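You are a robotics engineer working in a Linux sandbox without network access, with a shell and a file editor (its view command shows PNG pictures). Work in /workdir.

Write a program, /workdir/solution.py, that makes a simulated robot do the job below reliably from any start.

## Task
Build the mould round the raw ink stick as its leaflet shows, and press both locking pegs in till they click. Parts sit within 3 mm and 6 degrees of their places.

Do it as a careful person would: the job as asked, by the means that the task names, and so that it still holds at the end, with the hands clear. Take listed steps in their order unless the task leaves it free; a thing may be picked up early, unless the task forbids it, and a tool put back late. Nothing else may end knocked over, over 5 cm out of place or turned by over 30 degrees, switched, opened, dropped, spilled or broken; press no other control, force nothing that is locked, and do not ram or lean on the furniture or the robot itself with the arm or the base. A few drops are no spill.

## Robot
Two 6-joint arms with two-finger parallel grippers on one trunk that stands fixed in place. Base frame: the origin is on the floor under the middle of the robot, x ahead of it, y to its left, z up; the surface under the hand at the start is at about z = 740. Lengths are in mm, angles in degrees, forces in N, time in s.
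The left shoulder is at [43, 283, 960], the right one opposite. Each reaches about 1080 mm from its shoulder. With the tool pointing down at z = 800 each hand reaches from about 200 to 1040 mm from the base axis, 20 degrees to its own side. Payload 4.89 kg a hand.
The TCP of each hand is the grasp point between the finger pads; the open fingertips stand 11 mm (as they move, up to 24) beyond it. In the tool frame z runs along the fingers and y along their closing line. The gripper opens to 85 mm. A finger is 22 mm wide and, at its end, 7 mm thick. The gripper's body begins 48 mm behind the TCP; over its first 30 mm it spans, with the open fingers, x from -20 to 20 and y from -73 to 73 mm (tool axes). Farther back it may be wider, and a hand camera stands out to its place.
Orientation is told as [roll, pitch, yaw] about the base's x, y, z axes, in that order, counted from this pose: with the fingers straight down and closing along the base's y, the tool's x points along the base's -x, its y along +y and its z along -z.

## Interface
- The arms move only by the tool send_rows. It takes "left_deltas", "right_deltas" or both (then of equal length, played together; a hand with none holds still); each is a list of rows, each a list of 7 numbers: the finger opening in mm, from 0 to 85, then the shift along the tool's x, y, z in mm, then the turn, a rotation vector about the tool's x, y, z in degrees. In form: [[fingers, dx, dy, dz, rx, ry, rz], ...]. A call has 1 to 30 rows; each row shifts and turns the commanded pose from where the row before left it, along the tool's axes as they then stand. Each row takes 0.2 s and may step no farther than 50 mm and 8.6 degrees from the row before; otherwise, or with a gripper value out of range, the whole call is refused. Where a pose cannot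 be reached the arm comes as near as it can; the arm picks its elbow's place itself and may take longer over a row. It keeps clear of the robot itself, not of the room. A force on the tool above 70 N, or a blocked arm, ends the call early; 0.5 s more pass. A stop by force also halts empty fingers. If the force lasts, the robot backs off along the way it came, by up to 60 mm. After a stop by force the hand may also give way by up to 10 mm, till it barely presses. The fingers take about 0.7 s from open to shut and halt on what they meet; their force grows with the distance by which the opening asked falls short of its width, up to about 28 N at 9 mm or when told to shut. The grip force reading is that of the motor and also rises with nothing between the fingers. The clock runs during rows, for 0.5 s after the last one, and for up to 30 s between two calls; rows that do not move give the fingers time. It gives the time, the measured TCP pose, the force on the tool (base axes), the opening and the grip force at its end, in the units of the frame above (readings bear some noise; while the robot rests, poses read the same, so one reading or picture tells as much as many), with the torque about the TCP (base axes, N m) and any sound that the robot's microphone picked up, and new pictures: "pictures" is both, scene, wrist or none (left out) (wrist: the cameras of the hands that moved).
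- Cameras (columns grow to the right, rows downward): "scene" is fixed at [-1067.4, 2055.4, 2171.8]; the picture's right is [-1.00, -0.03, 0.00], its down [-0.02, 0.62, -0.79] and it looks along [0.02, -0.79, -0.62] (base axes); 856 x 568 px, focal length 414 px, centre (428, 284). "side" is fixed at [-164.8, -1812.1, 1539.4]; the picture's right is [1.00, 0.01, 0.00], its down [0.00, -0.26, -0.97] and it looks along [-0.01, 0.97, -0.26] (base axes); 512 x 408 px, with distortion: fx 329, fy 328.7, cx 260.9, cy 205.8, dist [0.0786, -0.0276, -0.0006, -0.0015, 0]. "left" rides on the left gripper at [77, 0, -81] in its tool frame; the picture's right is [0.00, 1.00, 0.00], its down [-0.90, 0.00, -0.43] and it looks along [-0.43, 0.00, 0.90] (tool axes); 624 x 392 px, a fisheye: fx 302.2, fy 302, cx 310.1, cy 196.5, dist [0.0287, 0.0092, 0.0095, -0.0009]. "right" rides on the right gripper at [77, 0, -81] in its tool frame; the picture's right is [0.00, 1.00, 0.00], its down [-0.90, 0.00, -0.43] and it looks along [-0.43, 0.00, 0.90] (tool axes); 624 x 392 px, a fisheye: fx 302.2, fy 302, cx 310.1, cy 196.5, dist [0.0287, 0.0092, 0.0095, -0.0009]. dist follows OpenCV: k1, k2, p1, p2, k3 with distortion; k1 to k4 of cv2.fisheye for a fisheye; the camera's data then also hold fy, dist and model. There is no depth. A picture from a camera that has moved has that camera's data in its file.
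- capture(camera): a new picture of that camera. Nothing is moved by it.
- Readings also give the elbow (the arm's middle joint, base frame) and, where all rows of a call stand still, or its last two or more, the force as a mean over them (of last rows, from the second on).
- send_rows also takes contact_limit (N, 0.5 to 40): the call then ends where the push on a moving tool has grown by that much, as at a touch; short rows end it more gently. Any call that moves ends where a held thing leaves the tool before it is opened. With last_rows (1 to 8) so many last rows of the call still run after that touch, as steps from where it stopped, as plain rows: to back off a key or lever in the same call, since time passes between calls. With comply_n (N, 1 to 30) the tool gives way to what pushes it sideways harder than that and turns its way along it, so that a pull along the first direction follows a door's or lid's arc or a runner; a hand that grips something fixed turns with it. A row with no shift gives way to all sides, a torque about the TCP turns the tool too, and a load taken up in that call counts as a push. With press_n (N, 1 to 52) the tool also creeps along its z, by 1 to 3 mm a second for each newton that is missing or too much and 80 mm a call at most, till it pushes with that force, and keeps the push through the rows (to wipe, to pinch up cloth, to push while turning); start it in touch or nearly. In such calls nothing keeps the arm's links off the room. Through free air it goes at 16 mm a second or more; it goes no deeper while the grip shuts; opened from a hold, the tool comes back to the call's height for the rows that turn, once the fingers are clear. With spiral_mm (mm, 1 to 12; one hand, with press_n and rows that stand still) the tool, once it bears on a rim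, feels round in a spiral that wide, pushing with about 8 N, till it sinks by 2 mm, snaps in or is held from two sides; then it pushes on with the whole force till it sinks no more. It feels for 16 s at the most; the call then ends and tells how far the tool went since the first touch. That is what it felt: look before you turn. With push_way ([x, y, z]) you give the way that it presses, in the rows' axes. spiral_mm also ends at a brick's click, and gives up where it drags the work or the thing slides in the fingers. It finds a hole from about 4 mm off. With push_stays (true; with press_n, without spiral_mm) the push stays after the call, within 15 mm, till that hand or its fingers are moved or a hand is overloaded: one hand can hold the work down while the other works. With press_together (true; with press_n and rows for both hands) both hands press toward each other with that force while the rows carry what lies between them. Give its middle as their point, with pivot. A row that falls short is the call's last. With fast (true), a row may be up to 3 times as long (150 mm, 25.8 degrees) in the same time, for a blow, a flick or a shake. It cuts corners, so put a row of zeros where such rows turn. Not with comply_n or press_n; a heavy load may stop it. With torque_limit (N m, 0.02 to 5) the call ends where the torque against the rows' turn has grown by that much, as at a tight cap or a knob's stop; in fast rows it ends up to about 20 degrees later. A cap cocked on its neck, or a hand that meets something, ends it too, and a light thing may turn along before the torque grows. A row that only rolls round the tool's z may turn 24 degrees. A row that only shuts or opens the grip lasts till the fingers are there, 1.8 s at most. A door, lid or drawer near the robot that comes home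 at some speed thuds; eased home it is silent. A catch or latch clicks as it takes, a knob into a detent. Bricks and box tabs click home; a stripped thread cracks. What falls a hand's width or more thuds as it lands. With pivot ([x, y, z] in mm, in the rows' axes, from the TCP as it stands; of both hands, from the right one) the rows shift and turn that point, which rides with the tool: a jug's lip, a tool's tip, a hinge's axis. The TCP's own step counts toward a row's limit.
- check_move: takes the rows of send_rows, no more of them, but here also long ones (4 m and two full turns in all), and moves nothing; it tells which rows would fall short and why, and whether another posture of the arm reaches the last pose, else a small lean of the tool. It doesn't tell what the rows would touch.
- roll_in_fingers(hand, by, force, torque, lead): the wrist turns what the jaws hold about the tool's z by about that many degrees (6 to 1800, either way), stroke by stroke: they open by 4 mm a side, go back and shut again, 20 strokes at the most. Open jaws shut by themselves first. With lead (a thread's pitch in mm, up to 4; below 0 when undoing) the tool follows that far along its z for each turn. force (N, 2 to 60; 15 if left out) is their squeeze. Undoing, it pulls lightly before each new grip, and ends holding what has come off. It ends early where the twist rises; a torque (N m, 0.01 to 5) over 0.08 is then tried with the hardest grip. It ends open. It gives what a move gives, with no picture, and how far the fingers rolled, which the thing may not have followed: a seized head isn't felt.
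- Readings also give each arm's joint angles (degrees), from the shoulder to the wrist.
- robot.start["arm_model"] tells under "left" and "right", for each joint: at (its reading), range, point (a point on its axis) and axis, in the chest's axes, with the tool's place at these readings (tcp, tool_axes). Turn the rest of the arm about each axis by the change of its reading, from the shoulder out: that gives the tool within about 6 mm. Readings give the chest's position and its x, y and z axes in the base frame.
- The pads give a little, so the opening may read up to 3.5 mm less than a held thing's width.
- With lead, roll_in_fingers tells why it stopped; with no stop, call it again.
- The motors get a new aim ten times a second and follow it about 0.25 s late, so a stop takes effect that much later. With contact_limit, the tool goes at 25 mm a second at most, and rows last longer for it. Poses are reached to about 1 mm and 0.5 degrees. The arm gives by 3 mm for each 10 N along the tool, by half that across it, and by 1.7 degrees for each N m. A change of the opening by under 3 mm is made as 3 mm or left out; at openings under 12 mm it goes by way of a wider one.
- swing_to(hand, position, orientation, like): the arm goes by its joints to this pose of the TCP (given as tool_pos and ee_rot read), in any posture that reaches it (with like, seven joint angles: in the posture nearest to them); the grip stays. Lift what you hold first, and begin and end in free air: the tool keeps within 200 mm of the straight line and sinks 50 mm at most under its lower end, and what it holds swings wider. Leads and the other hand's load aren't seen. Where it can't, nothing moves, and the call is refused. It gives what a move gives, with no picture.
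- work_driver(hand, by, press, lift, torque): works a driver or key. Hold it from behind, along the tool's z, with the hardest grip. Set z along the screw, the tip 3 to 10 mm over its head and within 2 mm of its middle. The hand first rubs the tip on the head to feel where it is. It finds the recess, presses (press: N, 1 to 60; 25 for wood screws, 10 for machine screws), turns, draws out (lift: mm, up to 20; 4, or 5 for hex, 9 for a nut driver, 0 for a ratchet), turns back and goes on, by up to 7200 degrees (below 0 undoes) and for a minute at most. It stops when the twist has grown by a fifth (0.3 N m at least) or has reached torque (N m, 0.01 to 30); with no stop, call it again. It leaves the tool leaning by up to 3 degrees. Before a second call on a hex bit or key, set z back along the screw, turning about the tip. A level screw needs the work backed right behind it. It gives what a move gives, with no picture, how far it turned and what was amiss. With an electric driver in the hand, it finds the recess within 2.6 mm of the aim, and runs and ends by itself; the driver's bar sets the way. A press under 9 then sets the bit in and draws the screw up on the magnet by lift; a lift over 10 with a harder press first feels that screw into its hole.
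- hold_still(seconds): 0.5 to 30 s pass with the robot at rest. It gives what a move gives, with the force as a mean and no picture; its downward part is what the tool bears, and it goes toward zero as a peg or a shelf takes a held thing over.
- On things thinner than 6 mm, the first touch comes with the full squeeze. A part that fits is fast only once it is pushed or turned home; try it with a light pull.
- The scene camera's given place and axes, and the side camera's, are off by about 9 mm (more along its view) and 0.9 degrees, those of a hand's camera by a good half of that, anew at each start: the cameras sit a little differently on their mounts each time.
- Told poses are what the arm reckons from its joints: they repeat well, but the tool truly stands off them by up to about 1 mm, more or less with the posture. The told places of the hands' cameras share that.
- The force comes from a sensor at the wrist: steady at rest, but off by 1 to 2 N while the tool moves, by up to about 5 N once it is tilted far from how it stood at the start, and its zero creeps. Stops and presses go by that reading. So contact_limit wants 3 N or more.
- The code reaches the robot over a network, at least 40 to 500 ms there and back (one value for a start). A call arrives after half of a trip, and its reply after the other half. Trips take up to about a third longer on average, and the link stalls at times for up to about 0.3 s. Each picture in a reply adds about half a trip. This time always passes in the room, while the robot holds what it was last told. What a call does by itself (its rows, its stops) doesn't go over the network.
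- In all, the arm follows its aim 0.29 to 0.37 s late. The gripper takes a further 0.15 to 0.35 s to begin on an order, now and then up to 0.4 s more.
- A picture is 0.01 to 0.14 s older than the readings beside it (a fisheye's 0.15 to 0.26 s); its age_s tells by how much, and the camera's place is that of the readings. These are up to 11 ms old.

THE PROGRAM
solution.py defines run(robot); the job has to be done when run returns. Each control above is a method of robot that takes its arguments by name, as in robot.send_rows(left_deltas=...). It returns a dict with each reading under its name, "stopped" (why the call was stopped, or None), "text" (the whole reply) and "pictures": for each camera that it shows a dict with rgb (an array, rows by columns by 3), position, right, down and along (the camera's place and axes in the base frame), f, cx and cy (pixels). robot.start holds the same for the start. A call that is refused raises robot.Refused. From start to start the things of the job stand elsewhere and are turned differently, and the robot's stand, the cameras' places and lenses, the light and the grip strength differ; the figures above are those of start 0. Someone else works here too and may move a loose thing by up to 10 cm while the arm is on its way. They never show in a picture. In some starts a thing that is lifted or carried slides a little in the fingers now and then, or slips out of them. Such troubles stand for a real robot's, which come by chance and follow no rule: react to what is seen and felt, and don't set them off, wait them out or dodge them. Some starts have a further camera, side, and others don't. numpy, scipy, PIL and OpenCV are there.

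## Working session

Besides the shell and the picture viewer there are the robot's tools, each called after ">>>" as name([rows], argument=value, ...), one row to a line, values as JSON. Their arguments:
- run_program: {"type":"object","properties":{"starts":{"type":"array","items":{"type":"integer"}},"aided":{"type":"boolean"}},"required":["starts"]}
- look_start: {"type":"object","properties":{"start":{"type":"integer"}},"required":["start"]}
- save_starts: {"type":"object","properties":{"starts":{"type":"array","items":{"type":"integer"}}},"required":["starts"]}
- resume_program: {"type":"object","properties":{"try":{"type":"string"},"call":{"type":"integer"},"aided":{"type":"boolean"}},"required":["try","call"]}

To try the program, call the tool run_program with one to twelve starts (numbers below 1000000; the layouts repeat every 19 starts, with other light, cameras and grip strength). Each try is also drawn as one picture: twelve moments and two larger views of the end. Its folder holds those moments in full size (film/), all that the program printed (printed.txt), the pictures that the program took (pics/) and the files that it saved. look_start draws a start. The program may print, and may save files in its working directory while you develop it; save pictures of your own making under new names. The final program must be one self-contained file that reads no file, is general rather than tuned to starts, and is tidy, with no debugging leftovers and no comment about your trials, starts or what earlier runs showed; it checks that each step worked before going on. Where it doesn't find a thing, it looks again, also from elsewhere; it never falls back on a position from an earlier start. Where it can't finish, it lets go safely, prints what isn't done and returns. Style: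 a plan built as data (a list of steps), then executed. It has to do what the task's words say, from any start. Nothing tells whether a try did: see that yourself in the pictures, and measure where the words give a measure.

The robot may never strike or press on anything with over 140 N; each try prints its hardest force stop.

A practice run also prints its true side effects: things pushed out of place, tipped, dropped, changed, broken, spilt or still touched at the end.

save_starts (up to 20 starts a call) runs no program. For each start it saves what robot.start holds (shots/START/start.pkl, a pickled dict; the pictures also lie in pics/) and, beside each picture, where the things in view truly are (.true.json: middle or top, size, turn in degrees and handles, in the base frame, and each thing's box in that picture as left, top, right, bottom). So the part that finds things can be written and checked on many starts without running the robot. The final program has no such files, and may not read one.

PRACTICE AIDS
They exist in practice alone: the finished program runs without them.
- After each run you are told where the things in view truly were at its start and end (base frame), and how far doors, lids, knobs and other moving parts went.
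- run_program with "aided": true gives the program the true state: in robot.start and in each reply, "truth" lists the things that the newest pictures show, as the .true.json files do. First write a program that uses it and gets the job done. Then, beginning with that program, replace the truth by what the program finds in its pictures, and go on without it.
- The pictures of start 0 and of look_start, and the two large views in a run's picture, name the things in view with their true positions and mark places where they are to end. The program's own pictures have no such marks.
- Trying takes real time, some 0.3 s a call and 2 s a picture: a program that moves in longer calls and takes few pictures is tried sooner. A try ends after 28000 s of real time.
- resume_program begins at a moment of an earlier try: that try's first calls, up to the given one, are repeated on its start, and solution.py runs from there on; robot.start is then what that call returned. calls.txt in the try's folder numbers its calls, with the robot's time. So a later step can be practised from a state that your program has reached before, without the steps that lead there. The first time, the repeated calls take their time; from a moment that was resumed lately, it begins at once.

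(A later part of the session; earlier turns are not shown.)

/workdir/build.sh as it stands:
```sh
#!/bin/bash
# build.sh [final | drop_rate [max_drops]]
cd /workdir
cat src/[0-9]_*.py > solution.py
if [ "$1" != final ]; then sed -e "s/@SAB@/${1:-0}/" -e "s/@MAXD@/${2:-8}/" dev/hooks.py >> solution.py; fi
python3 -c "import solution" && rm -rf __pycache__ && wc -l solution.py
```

```bash
cd /workdir && sed -n 331,700p src/4_task.py; cat dev/hooks.py; cat dev/exp_drag2.py; grep -a FOLLOW runs/017_start4/log.txt
```

```text
        """How far the gripper reaches out of the job's area where it is low enough to meet other things."""
        body = apply(hand, gripper_skin(opening))
        return on_grid(self.outside, body[body[:, 2] < TABLE + 60]).max(initial=50) - 50

    def choose_grasp(self, thing, step, most=3):
        """The arm and grasp that bring a part to its seat with the fewest regrasps, up to most; or None."""
        rooms = {}
        for moves in range(most + 1):
            choices = []
            for grasp in sorted(grasps(thing.kind)[0], key=lambda grasp: grasp.cost):
                hand = thing.pose @ grasp.pose
                if grasp.moves > moves or tilt(hand) > STEEPEST or len(choices) > 60:
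                    continue
                if grasp not in rooms:
                    rooms[grasp] = self.grasp_room(thing, grasp)[0]
                if rooms[grasp] is None:
                    continue
                cost = (grasp.cost - 3 * rooms[grasp] + leaning_cost(hand) + self.trespass(hand, grasp.width)
                        + 15 * sum(apart(hand, other) < 5 and askew(hand, other) < 20 for other in self.failed_grasps))
                for arm in self.arms:
                    ease = self.ease(arm, hand, carried(hand))
                    if ease > EASY:
                        choices.append((cost - min(ease, 40) / 5 - 2 * (arm is self.arm), arm, grasp))
            for _, arm, grasp in sorted(choices, key=lambda choice: choice[0]):
                if moves or self.seating(arm, step, inv(grasp.pose), arm.base) is not None:
                    return arm, grasp
        return None

    def pick(self, step):
        """Takes up a part for this step, after a fresh look from above; returns the arm that holds it."""
        things, looked = self.find(step.kind), None
        for _ in range(6):
            for thing in things:
                if choice := self.choose_grasp(thing, step):
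                    break
            else:
                self.target = things[0]
                if any(map(self.target.is_at, self.hemmed_in)):
                    self.drag(self.target)
                self.hemmed_in.append(self.target)
                raise Setback(f"the fingers cannot get round the {step.kind.name}")
            arm, grasp = choice
            hand = thing.pose @ grasp.pose
            if thing in self.fallen or (looked is not None and arm is self.arm
                                        and apart(hand, looked) < 20 and askew(hand, looked) < 20):
                self.take(arm, thing, grasp)
                return arm
            self.take_stock(arm, self.look_from(arm, carried(hand)))
            things, looked = self.find(step.kind, near=thing.pose), hand
        raise Setback(f"the {step.kind.name} was not found where it had been seen")

    def take(self, arm, thing, grasp):
        """Comes down on a part with a last close look, lifts it, and looks at how it sits in the fingers."""
        kind, hand = thing.kind, thing.pose @ grasp.pose
        way, least = way_out(hand), 0.35 if thing in self.fallen else 0.7
        self.use(arm)
        arm.asked = self.grasp_room(thing, grasp)[1]
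        self.travel(arm, moved(hand, 30 * way))
        self.target = thing
        self.failed_grasps.append(hand)
        view, others = arm.look(), self.things(arm, without=thing)
        seen = measure(view, kind, thing.pose, others, (3, 3, 0.3, 0.1, 0.1, 4))
        if (seen.score < least or apart(seen.pose, thing.pose) > 4
                or kind is DIE and is_turned_over([view], seen, others)):
            raise Setback(f"the {kind.name} does not lie as it did")
        arm.move(moved(seen.pose @ grasp.pose, 22 * way))
        if arm.feel([-22 * way], limit=7, step=2):
            raise Setback(f"the fingers met something at the {kind.name}")
        arm.grip(SHUT)
        if not -4.5 < arm.opening - grasp.width < 1.5:
            raise Setback(f"the fingers missed the {kind.name}")
        self.failed_grasps.pop()
        self.forget(thing)
        self.target = None
        offset = (inv(arm.pose) @ seen.pose)[:3, 3] - inv(grasp.pose)[:3, 3]
        arm.held, arm.span = Thing(kind, moved(inv(grasp.pose), offset * (1, 0, 1))), arm.opening
        self.bare |= cv2.dilate(footprint(apply(thing.pose, kind.shape.corners)), np.ones((21, 21), np.uint8))
        arm.move(moved(posed(arm.aim), 20 * way), step=6)
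        self.measure_held(arm, arm.look())

    def drag(self, thing):
        """Draws a part that cannot be grasped into the open, under the shut fingertips."""
        others = self.things(self.arm, without=thing)
        body, top = apply(raised(thing.pose, 2), thing.kind.shape.points), apply(thing.pose, thing.kind.bulk)
        while thing.distance([top])[0] < 0:
            top[2] += 1
        choices = []
        for heading in range(0, 360, 30):
            way = apply(frame(rpy=(0, 0, heading)), (35, 0, 0))
            rooms = np.array([np.min([other.distance(body + share * way) for other in others], axis=0)
                              for share in (0, 0.2, 0.5, 1)])
            if rooms.min() < min(0, rooms[0].min() - 1) or on_grid(self.outside, body + way).max() > 80:
                continue
            for arm, pitch, yaw in itertools.product(self.arms, (0, -20, 20), range(0, 360, 45)):
                hand = frame(top, (0, pitch, yaw)) @ frame((0, 0, tip_length(SHUT)))
                skin = apply(hand, gripper_skin(SHUT))
                if (clearance(others, np.vstack([skin, skin + way / 2, skin + way])) > 2
                        and self.ease(arm, hand, moved(hand, way), carried(hand)) > EASY):
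                    choices.append((rooms[-1].clip(max=40).mean() - abs(pitch) / 10, (arm, hand, way)))
        if thing.score < SEEN or not choices:
            raise Impasse(f"the {thing.kind.name} cannot be drawn into the open")
        arm, hand, way = best(choices)
        self.use(arm)
        arm.asked = SHUT
        self.travel(arm, raised(hand, 25))
        if arm.feel([(0, 0, -31)], limit=4):
            arm.feel([(0, 0, -2.5), way - (0, 0, 2.5)], limit=20, step=2)

    def let_go(self, arm):
        """Opens the fingers a little and draws them up, clear of what they held."""
        thing = arm.load if arm.held and not arm.has_lost_hold else self.target
        arm.held = None
        if arm.asked == SHUT:
            arm.grip(min(OPEN, max(arm.opening, 0) + 8))
        height = max(CARRY - 25, thing.top + 40 if thing else 0) - arm.aim[2]
        if height > 0:
            arm.lift(height)

    def free_table(self, arm):
        """A map of the distance to the nearest thing, known or not, and to the border of the job's area."""
        free = cv2.morphologyEx(self.bare, cv2.MORPH_CLOSE, np.ones((5, 5), np.uint8)) & (self.outside < 25)
        for thing in self.things(arm):
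            free &= 1 - footprint(apply(thing.pose, thing.kind.shape.corners))
        return cv2.distanceTransform(np.pad(free, 1), cv2.DIST_L2, 3)[1:-1, 1:-1] * GRID

    def placings(self, arm):
        """Poses in which the held part can be laid on the table, with the regrasps left; the best first."""
        kind, grasp = arm.held.kind, inv(arm.held.pose)
        free, skin, to_go = self.free_table(arm), gripper_skin(min(OPEN, arm.span + 8)), grasps(kind)[1]
        spots = table_grid(TABLE)[::15, ::15].reshape(-1, 3)
        spots = spots[on_grid(free, spots) > 25]
        merits = np.minimum(on_grid(free, spots), 110) - 0.2 * norm(spots - apply(arm.base, (0, 160, 0)), axis=1)
        for k in sorted(to_go, key=lambda k: (to_go[k], tilt(ATTITUDES[k] @ grasp))):
            resting = raised(ATTITUDES[k], kind.half_height(ATTITUDES[k]))
            if tilt(resting @ grasp) > STEEPEST + 5 or apply(resting @ grasp, gripper_skin(arm.span))[:, 2].min() < -3:
                continue
            for spot, yaw in itertools.product(spots[np.argsort(-merits)], range(0, 360, 30)):
                thing = Thing(kind, frame(spot, (0, 0, yaw)) @ resting)
                hand = thing.pose @ grasp
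                if (on_grid(free, apply(thing.pose, kind.shape.points)).min() > 15 and not self.trespass(hand, arm.span)
                        and clearance(self.things(arm), apply(hand, skin), floor=0) > 8
                        and self.ease(arm, hand, carried(hand)) > 1.5 * EASY):
                    yield thing, to_go[k]

    def set_down(self, arm, step):
        """Lays the held part on a free spot of the table from where it gets to its seat soonest."""
        placings = list(itertools.islice(self.placings(arm), 30))
        if not placings:
            raise Impasse(f"there is no room to lay the {arm.held.kind.name} down")
        thing = next((thing for thing, moves in placings if self.choose_grasp(thing, step, moves)), placings[0][0])
        self.travel(arm, raised(thing.pose @ inv(arm.held.pose), 35))
        self.measure_held(arm, arm.look())
        arm.move(raised(thing.pose @ inv(arm.held.pose), 20))
        arm.feel([(0, 0, -22)], limit=5)
        self.let_go(arm)
        self.note(thing)

    def line_up(self, arm, step, nudge):
        """Brings the held part over the way in by sight; returns the hand's pose for the seat, and the base."""
        base = arm.base
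        for looks in range(4):
            hand = self.seating(arm, step, arm.held.pose, base)
            if hand is None:
                return None, base
            aside = nudge @ [np.cross(hand[:3, 1], (0, 0, 1)), hand[:3, 1]]
            entry = raised(moved(hand, base[:3, :3] @ step.way_in[0] + aside), -step.drop)
            if not looks:
                self.travel(arm, raised(entry, 16))
            elif apart(entry, arm.pose) < 0.9 and askew(entry, arm.pose) < 0.5:
                break
            else:
                arm.approach(entry)
            view = arm.look()
            self.measure_held(arm, view)
            base = self.measure_base(arm, view)
        return hand, base

    def insert(self, arm, step):
        """Lowers the held part into its seat by touch; tells whether it is held right for that."""
        for nudge in NUDGES:
            hand, base = self.line_up(arm, step, np.multiply(nudge, step.nudge))
            if hand is None:
                return False
            way = np.array([*step.way_in[1:], (0, 0, step.drop - 1.5)]) - step.way_in[0]
            arm.feel(way @ base[:3, :3].T, limit=10)
            if arm.pose[2, 3] - hand[2, 3] < 2:
                return True
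            arm.lift(step.way_in[0][2] + 5)
        raise Setback(f"the {step.kind.name} does not go in")

    # ------------------------------------------------------------ the plan's actions

    def survey(self, _):
        """Finds the base and the leaflets, calibrates both cameras, and takes stock of the parts."""
        views = {arm: [self.look_over(arm, *place) for place in SURVEY] for arm in self.arms}
        every_view = sum(views.values(), [])
        base = max(map(sight_base, every_view), key=lambda thing: thing.score)
        for arm, place in itertools.product(self.arms, SEARCH):
            if base.score < 0.5:
                base = sight_base(self.look_over(arm, *place))
        if base.score < 0.5:
            raise Impasse("the mould's base was not found")
        self.leaflets = spot_leaflets(every_view, base.pose)
        for arm in reversed(self.arms):
            self.calibrate_camera(arm, np.r_[base.pose[:2, 3], TABLE + 35])
            for view in views[arm]:
                view.remount(arm.mount)
        self.leaflets = spot_leaflets(every_view, self.arm.base)
        for arm in self.arms:
            for view in views[arm]:
                self.take_stock(arm, view)
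        corners = [apply(thing.pose, thing.kind.shape.corners) for thing in self.loose + self.mould(self.arm.base)]
        self.outside = cv2.distanceTransform(1 - footprint(np.vstack(corners)), cv2.DIST_L2, 3) * GRID

    def fit(self, step):
        """Brings a part to its seat, by way of the table where it has to be taken anew."""
        thing = next((thing for thing in self.find(step.kind) if sits(step, thing.pose, self.arm.base)), None)
        if thing:
            self.forget(thing)
        else:
            for _ in range(4):
                if self.insert(self.pick(step), step):
                    break
                self.set_down(self.arm, step)
            else:
                raise Setback(f"the {step.kind.name} was not taken the right way")
            self.let_go(self.arm)
        arm, seat = self.arm, raised(seat_poses(step, np.eye(4))[0], step.drop * (step.kind is PEG))
        view = arm.look()
        base = self.measure_base(arm, view)
        seen = measure(view, step.kind, base @ seat, self.mould(base), (1, 1, 2, 1, 1, 2), (2, 1, 0.5, 0.5))
        self.seated[step] = Thing(step.kind, seat)
        if seen.score < GLIMPSED or not sits(step, seen.pose, base):
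            self.review(self.look_round(arm.base[:3, 3]))
        if step not in self.seated:
            raise Setback(f"the {step.kind.name} did not stay in its seat")

    def press(self, step):
        """Pushes a peg home with the shut fingertips."""
        top = np.add(step.seat, (0, 0, PEG.size[0] / 2 + tip_length(SHUT)))
        ways = [(arm, arm.base @ frame(top, (0, 0, yaw))) for arm in self.arms for yaw in (-90, 0, 180)]
        arm, hand = max(ways, key=lambda way: (min(self.ease(way[0], way[1], carried(way[1])), EASY), way[0] is self.arm))
        self.use(arm)
        arm.asked = SHUT
        self.travel(arm, raised(hand, 24))
        for _ in range(2):
            arm.feel([(0, 0, -26)], limit=4)
            arm.feel([(0, 0, -27)], limit=38, step=0.9)
            height, clicked = arm.pose[2, 3] - hand[2, 3], "snap" in arm.heard or "click" in arm.heard
            arm.move(raised(hand, 24), step=8)
            if clicked:
                break
        if abs(height) > 3:
            raise Setback("the peg did not go home")
        for fitted, part in self.seated.items():
            if fitted.seat == step.seat:
                part.pose = seat_poses(fitted, np.eye(4))[0]

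    def inspect(self, _):
        self.review(self.look_round(self.arm.base[:3, 3]))
        if len(self.seated) < sum(step.action == "fit" for step in PLAN):
            raise Setback("a part has left its seat")

    # ------------------------------------------------------------ after a setback, and at the end

    def recover(self, step):
        """Frees the hand, then looks at how things lie where the setback happened."""
        arm = self.arm
        if step.kind is None:
            return
        lost = arm.load if arm.held else self.target or Thing(step.kind, arm.pose)
        self.missing.append(lost)
        if arm.held and not arm.has_lost_hold:
            self.set_down(arm, step)
        else:
            self.let_go(arm)
        self.target = None
        self.hunt(lost)

    def withdraw(self, step):
        """Lays down what is still held, if need be where it is, and takes the hand out of the way."""
        arm, mishaps = self.arm, suppress(Setback, self.arm.robot.Refused)
        with mishaps:
            if arm.held and not arm.has_lost_hold:
                self.set_down(arm, step)
        with mishaps:
            if arm.held and not arm.has_lost_hold:
                arm.feel([(0, 0, TABLE - arm.aim[2])], limit=5, step=3)
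        with mishaps:
            self.let_go(arm)
        with mishaps:
            self.park(arm)


def run(robot):
    job = Job(robot)
    patience, step, set_back = dict.fromkeys(PLAN, PATIENCE), None, False
    while to_do := [step for step in PLAN if step not in job.done]:
        step = step if set_back else to_do[0]
        if patience[step] <= 0:
            print("Not done:", "; ".join(left.name for left in to_do))
            break
        try:
            if set_back:
                job.recover(step)
            else:
                getattr(job, step.action)(step)
                job.done.add(step)
            set_back = False
        except (Setback, robot.Refused) as setback:
            print(f"{step.name}: {setback}")
            patience[step] -= PATIENCE // 3 if isinstance(setback, Impasse) else 1
            set_back = True
    job.withdraw(step)


# ---------------------------------------------------------------- development hooks
import pickle, time as _time, builtins as _b, sys as _sys, random as _random
_N = [0]
_STATE = {}
_SABOTAGE = @SAB@
_MAXDROPS = @MAXD@

def _log(*a):
    with open("log.txt", "a") as f:
        _b.print(*a, file=f)

def print(*a):
    _log("!!", *a)
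    _STATE.setdefault("said", []).append(" ".join(map(str, a)))
    _b.print(*a)

def _fmt(x):
    if isinstance(x, np.ndarray) and x.shape == (4, 4):
        return str(spelled(x).round(1).tolist())
    if isinstance(x, Thing):
        return f"{x.kind.name}:{x.score:.2f}@{_fmt(x.pose)}"
    if isinstance(x, (Step, Kind)):
        return x.name
    if isinstance(x, Grasp):
        return f"grasp(w{x.width} m{x.moves} c{x.cost:.0f} {_fmt(x.pose)})"
    if isinstance(x, Arm):
        return x.side
    if isinstance(x, (list, tuple)):
        return "[" + ", ".join(_fmt(v) for v in x) + "]"
    if isinstance(x, View):
        return f"view{x.number}"
    if isinstance(x, np.ndarray):
        return str(x.round(1).tolist())
    if isinstance(x, float):
        return f"{x:.2f}"
    return str(x)

def _wrap(cls, name, after=None, before=False):
    inner = getattr(cls, name)
    def outer(self, *a, **k):
        if before:
            _log(f"> {name} {_fmt(a)}")
        r = inner(self, *a, **k)
        if after:
            after(self, r, *a, **k)
        return r
    setattr(cls, name, outer)

def _truth(reply):
    t = reply.get("truth")
    return [] if not t else t["things"] if isinstance(t, dict) else t

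def _look2(self):
    reply = self.robot.capture(camera=self.side)
    picture = reply["pictures"][self.side]
    view = View(picture, self.pose, self.opening, self.mount)
    view.number = _N[0]; _N[0] += 1
    view.truth = _truth(reply)
    meta = dict(picture={k: v for k, v in picture.items() if k != "rgb"}, hand=self.pose, opening=self.opening, mount=self.mount, absolute=True, side=self.side, base=self.base,
                held=None if not self.held else (self.held.kind.name, self.held.pose), truth=view.truth)
    job = _STATE.get("job")
    meta["loose"] = [(t.kind.name, t.pose) for t in job.loose + job.fallen]
    meta["seated"] = [(t.kind.name, t.pose) for t in job.seated.values()]
    meta["leaflets"] = [t.pose for t in job.leaflets]
    meta["png"] = cv2.imencode(".png", picture["rgb"][:, :, ::-1])[1]
    pickle.dump(meta, open(f"v{view.number:03d}.pkl", "wb"))
    _log(f"  view{view.number} t={self.reply['time']} {self.side} {_fmt(self.pose)} open {self.opening}")
    if self.held and view.truth:
        near = min(view.truth, key=lambda t: norm(np.array(t["centre"]) - (self.pose @ self.held.pose)[:3, 3]))
        _log("  TRUE in hand", near["name"], apply(inv(self.pose), near["centre"]).round(1), near["yaw"], near["tilt"])
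    return view
Arm.look = _look2

def _sent(self, r, waypoints, **k):
    sound = [line for line in self.heard.split("\n") if line.startswith("heard")]
    if r or k or sound:
        _log(f"  send t={self.reply['time']} {k} -> {str(r)[:70]} {sound} at {_fmt(self.pose)} aimz {self.aim[2]:.1f} F {self.reply[self.side + '_wrist_force']} open {self.opening}")
_wrap(Arm, "send", _sent)
_wrap(Arm, "grip", lambda s, r, o: _log(f"  grip {o:.1f} -> {s.opening} force {s.reply[s.side + '_grasp_force']}"))
_wrap(Arm, "approach", lambda s, r, p: _log(f"  approach miss {_fmt(inv(p) @ s.pose)}"))
def _init(s, r, robot):
    _STATE.update(job=s, dice=_random.Random(int(robot.start["left_tool_pos"][0] * 10)), drops=0)
_wrap(Job, "__init__", _init)
_wrap(Job, "take_stock", lambda s, r, *a: _log("  stock", [f"{t.kind.name}:{t.score:.2f}@{spelled(t.pose)[[0, 1, 5]].round().tolist()}" for t in s.loose]))
_wrap(Job, "survey", lambda s, r, *a: _log("  leaflets", _fmt(s.leaflets)))
_follow = Arm.follow
def _follow2(self, waypoints, step=35.0):
    start, doubt = self.aim, np.sqrt(np.diag(self.doubt))
    try:
        return _follow(self, waypoints, step)
    except Setback as e:
        _log("  FOLLOW", e, "from", _fmt(start), "to", _fmt(waypoints[-1]), "at", _fmt(self.pose), "doubt", doubt.round(2).tolist(), "joints", self.reply[self.side + "_joint angles"], "F", self.reply[self.side + "_wrist_force"], self.reply["stopped"])
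        raise
Arm.follow = _follow2
_wrap(Job, "calibrate_camera", lambda s, r, arm, *a: _log("  calibrated", arm.side, _fmt(arm.mount), _fmt(arm.base)))
_wrap(Job, "measure_held", lambda s, r, arm, *a: _log("  held", _fmt(arm.held)))
_wrap(Job, "take", lambda s, r, arm, t, g: _log("  taken", _fmt(arm.held)), before=True)
_wrap(Job, "measure_base", lambda s, r, arm, *a: _log("  base", _fmt(inv(arm.base) @ r)))
for _name in ("fit", "press", "set_down", "recover", "line_up", "hunt", "note", "review", "inspect", "drag"):
    if hasattr(Job, _name):
        _wrap(Job, _name, before=True)
_best = best
def best(choices):
    if _sys._getframe(1).f_code.co_name == "measure_held":
        hand = _STATE["job"].arm.pose
        _log("  hyp", [f"{m:.2f} {_fmt(inv(hand) @ p)}" for m, p in choices])
    return _best(choices)
_measure = measure
def measure(view, kind, guess, *a, **k):
    r = _measure(view, kind, guess, *a, **k)
    if _sys._getframe(1).f_code.co_name not in ("<listcomp>", "detect", "sight_base"):
        _log(f"  measure {_sys._getframe(1).f_code.co_name} {_fmt(r)} from {_fmt(guess)}")
    return r
_freely = measure_freely
def measure_freely(views, kind, guess, *a, **k):
    r = _freely(views, kind, guess, *a, **k)
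    if _sys._getframe(1).f_code.co_name == "review":
        _log(f"  reviewed {_fmt(r)} from {_fmt(guess)}")
    return r
_locate = locate
def locate(views, kind, centre, others, *a):
    t0 = _time.time()
    r = _locate(views, kind, centre, others, *a)
    pickle.dump(dict(views=[v.number for v in views], kind=kind.name, centre=centre, others=[(t.kind.name, t.pose) for t in others], found=(r.score, r.pose)),
                open(f"loc{views[0].number:03d}_{kind.name[:3]}{len(others)}.pkl", "wb"))
    true = {(t["name"], tuple(t["centre"]), t["yaw"], t["tilt"]) for v in views for t in v.truth if kind.name.split()[-1] in t["name"] and kind.name.split()[0] in t["name"]}
    _log(f"  located {_fmt(r)} in {_fmt(views)} ({_time.time() - t0:.0f}s) TRUE {[t[1:] for t in true]}")
    return r

if _SABOTAGE:
    _travel = Job.travel
    def _travel2(self, arm, pose):
        dice = _STATE["dice"]
        if arm.held and _STATE["drops"] < _MAXDROPS and dice.random() < _SABOTAGE:
            _STATE["drops"] += 1
            share = dice.choice([0, 1, dice.random(), dice.random(), dice.uniform(0.7, 1)])
            point = arm.aim + share * (arm.chain.waypoint(pose) - arm.aim)
            point[2] = max(point[2], CARRY)
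            _travel(self, arm, posed(point))
            tip = posed(arm.aim) @ frame(rpy=(dice.gauss(0, 8), dice.gauss(0, 5), 0))
            arm.move(tip)
            held, arm.held = arm.held, None
            arm.grip(min(OPEN, arm.span + 6)); arm.grip(SHUT)
            arm.held = held
            _log("  SABOTAGE at", _fmt(arm.pose), round(share, 2))
            raise Setback(f"test drop of the {held.kind.name}")
        return _travel(self, arm, pose)
    Job.travel = _travel2

def run(robot):
    job = Job(robot); job.survey(None)
    arm = job.arms[1]; job.use(arm)
    peg = max(job.find(PEG), key=lambda t: t.pose[1, 3])
    for heading, yaw, depth in ((0, 0, 2.5), (180, 90, 2.5), (90, 0, 2.5), (-90, 90, 2.5), (90, 90, 1), (-90, 0, 1), (0, 90, 1), (180, 0, 1), (45, 0, 2.5)):
        job.take_stock(arm, job.look_from(arm, frame((peg.pose[0, 3] + 20, peg.pose[1, 3], 900))))
        old, peg = peg, job.find(PEG, near=peg.pose)[0]
        print("   went", _fmt(inv(old.pose) @ peg.pose))
        a = angles(peg.pose)[2]
        hand = frame(apply(peg.pose, PEG.bulk) + (0, 0, 9.5 + tip_length(0)), (0, 0, (a + yaw + 90) % 180 - 90))
        way = apply(frame(rpy=(0, 0, a + heading)), (25, 0, 0))
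        arm.asked = SHUT
        job.travel(arm, raised(hand, 25))
        arm.feel([(0, 0, -31)], limit=4)
        arm.feel([(0, 0, -depth)], limit=20, step=2)
        f = arm.reply["right_wrist_force"]
        arm.feel([way / 3], limit=20, step=2)
        g = arm.reply["right_wrist_force"]
        arm.feel([way * 2 / 3], limit=20, step=2)
        print("heading", heading, "yaw", yaw, "depth", depth, f, g, arm.reply["right_wrist_force"])
        arm.lift(40)
    job.take_stock(arm, job.look_from(arm, frame((peg.pose[0, 3] + 20, peg.pose[1, 3], 900))))
    print("   went", _fmt(inv(peg.pose) @ job.find(PEG, near=peg.pose)[0].pose))
  FOLLOW the right arm fell short from [379.3, -519.6, 999.9, 0.0, -0.0, -0.1] to [847.5, 42.7, 900.0, 0.0, -0.0, 0.0] at [841.1, 42.5, 899.6, 0.2, -0.2, 0.0] doubt [0.29, 0.24, 0.3, 0.03, 0.04, 0.03] joints [22.1, 76.5, 0.0, 1.3, 78.1, 89.9, 22.1] F [0.1, 0.4, -0.3] None
```

```bash
cd /workdir && sed -i 's/peg = max(job.find(PEG), key=lambda t: t.pose\[1, 3\])/peg = min(job.find(PEG), key=lambda t: t.pose[0, 3])/' dev/exp_drag2.py && ./build.sh 0 && cat dev/exp_drag2.py >> solution.py
```

```text
1783 solution.py
```

>>> run_program(starts=[4])

```text
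start 4: the program ran to its end; ended at 403 s after 117 calls; force stops 0; side effects: none; picture: runs/018_start4/film.png
truly, at the start (base frame, mm): carved die middle [799.0, 251.0, 746.0], turned 121.0 degrees; end block middle [719.0, 329.0, 754.0], turned -174.0 degrees; side cheek middle [791.0, -134.0, 754.0], turned 110.0 degrees; end block middle [647.0, 263.0, 754.0], turned -117.0 degrees; side cheek middle [772.0, -235.0, 754.0], turned -177.0 degrees; raw ink stick middle [676.0, 399.0, 746.0], turned 122.0 degrees; red pressing block middle [724.0, 226.0, 749.0], turned -65.0 degrees; mould yoke middle [587.0, 129.0, 746.0], turned 44.0 degrees; blue locking peg middle [561.0, -6.0, 749.0], turned -139.0 degrees; blue locking peg middle [827.0, 41.0, 749.0], turned -169.0 degrees; brass brush cap middle [670.0, 535.0, 761.0], turned -90.0 degrees; peg holder middle [617.0, -148.0, 756.0], turned -90.0 degrees; cork stopper middle [747.0, 537.0, 751.0], turned -90.0 degrees; pocket brush middle [589.0, 585.0, 752.0], turned 0.0 degrees; white mixing dish middle [670.0, 612.0, 749.0], turned -90.0 degrees; brush rest middle [590.0, 600.0, 746.0], turned -90.0 degrees
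truly, at the end (base frame, mm): carved die middle [799.0, 251.0, 746.0], turned 121.0 degrees; end block middle [719.0, 329.0, 754.0], turned -174.0 degrees; side cheek middle [791.0, -134.0, 754.0], turned 110.0 degrees; end block middle [647.0, 263.0, 754.0], turned -117.0 degrees; side cheek middle [772.0, -235.0, 754.0], turned -177.0 degrees; raw ink stick middle [676.0, 399.0, 746.0], turned 122.0 degrees; red pressing block middle [724.0, 226.0, 749.0], turned -65.0 degrees; mould yoke middle [587.0, 129.0, 746.0], turned 44.0 degrees; blue locking peg middle [609.0, 55.0, 750.0], turned 142.0 degrees; blue locking peg middle [827.0, 41.0, 749.0], turned -169.0 degrees; peg holder middle [617.0, -148.0, 756.0], turned -90.0 degrees; mould leaflet middle [953.0, 50.0, 873.0], turned -90.0 degrees; pocket brush middle [589.0, 585.0, 752.0], turned 0.0 degrees; brush rest middle [590.0, 600.0, 746.0], turned -90.0 degrees; brass brush cap middle [670.0, 535.0, 761.0], turned -90.0 degrees; white mixing dish middle [670.0, 612.0, 749.0], turned -90.0 degrees
   went [-0.4, -0.6, -0.0, -0.0, 0.0, 1.2]
heading 0 yaw 0 depth 2.5 [-0.7, -0.6, 4.8] [0.8, -1.4, 4.1] [0.4, -0.9, 0.1]
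   went [-0.2, -0.1, -0.0, -0.0, -0.0, -0.1]
heading 180 yaw 90 depth 2.5 [-0.2, -0.1, -0.7] [0.0, -0.5, -0.6] [0.2, 0.0, -0.2]
   went [1.1, -76.3, 0.0, -0.0, -0.0, -75.4]
heading 90 yaw 0 depth 2.5 [-0.7, -1.2, 4.4] [-0.6, -0.9, 4.1] [0.2, 0.5, -0.2]
   went [-0.4, 10.6, 0.0, 0.0, -0.0, 0.6]
heading -90 yaw 90 depth 2.5 [-0.7, -0.6, 4.1] [-0.7, -0.1, 4.3] [0.7, 0.5, 3.4]
   went [0.1, -6.5, -0.0, 0.0, -0.0, -0.2]
heading 90 yaw 90 depth 1 [-0.6, -0.5, 2.9] [0.8, 0.6, 3.0] [0.5, 0.4, 3.1]
   went [-0.1, 9.0, 0.0, -0.0, 0.0, 0.6]
heading -90 yaw 0 depth 1 [0.4, 0.4, 2.7] [-0.8, -0.1, 1.9] [-0.3, 0.9, -0.1]
   went [-0.7, -6.5, -0.0, 0.0, 0.0, -0.3]
heading 0 yaw 90 depth 1 [0.1, -0.2, 3.4] [-1.9, -1.6, 5.4] [0.4, -0.6, 0.8]
   went [0.6, 0.1, 0.0, 0.0, -0.0, 0.2]
heading 180 yaw 0 depth 1 [0.0, -0.6, 3.6] [0.1, 1.1, 3.1] [0.1, -0.6, 2.1]
   went [4.5, -0.1, 0.0, -0.0, -0.0, -0.4]
heading 45 yaw 0 depth 2.5 [-0.7, -0.9, 4.2] [-1.4, -2.1, 5.4] [-0.3, -0.4, 3.7]
   went [0.7, 7.0, 0.0, -0.0, -0.0, -3.6]
```

```bash
cd /workdir && ./build.sh 0 && mkdir -p dev/src_v4 && cp src/*.py dev/src_v4/ && cat dev/lg.sh
```

```text
1783 solution.py
#!/bin/bash
# lg.sh run_start [extra exclusion]
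grep -v "  stock\|  sight\|  base\|  approach\|  view\|  grip\|  calibrated\|  leaflets${2:+\\|$2}" /workdir/runs/$1/log.txt | sed -e 's/\.0\([],)]\)/\1/g' -e 's/-0\([],]\)/0\1/g' -e 's/, /,/g' -e "s/'contact_limit': //" -e 's/view//g'
```

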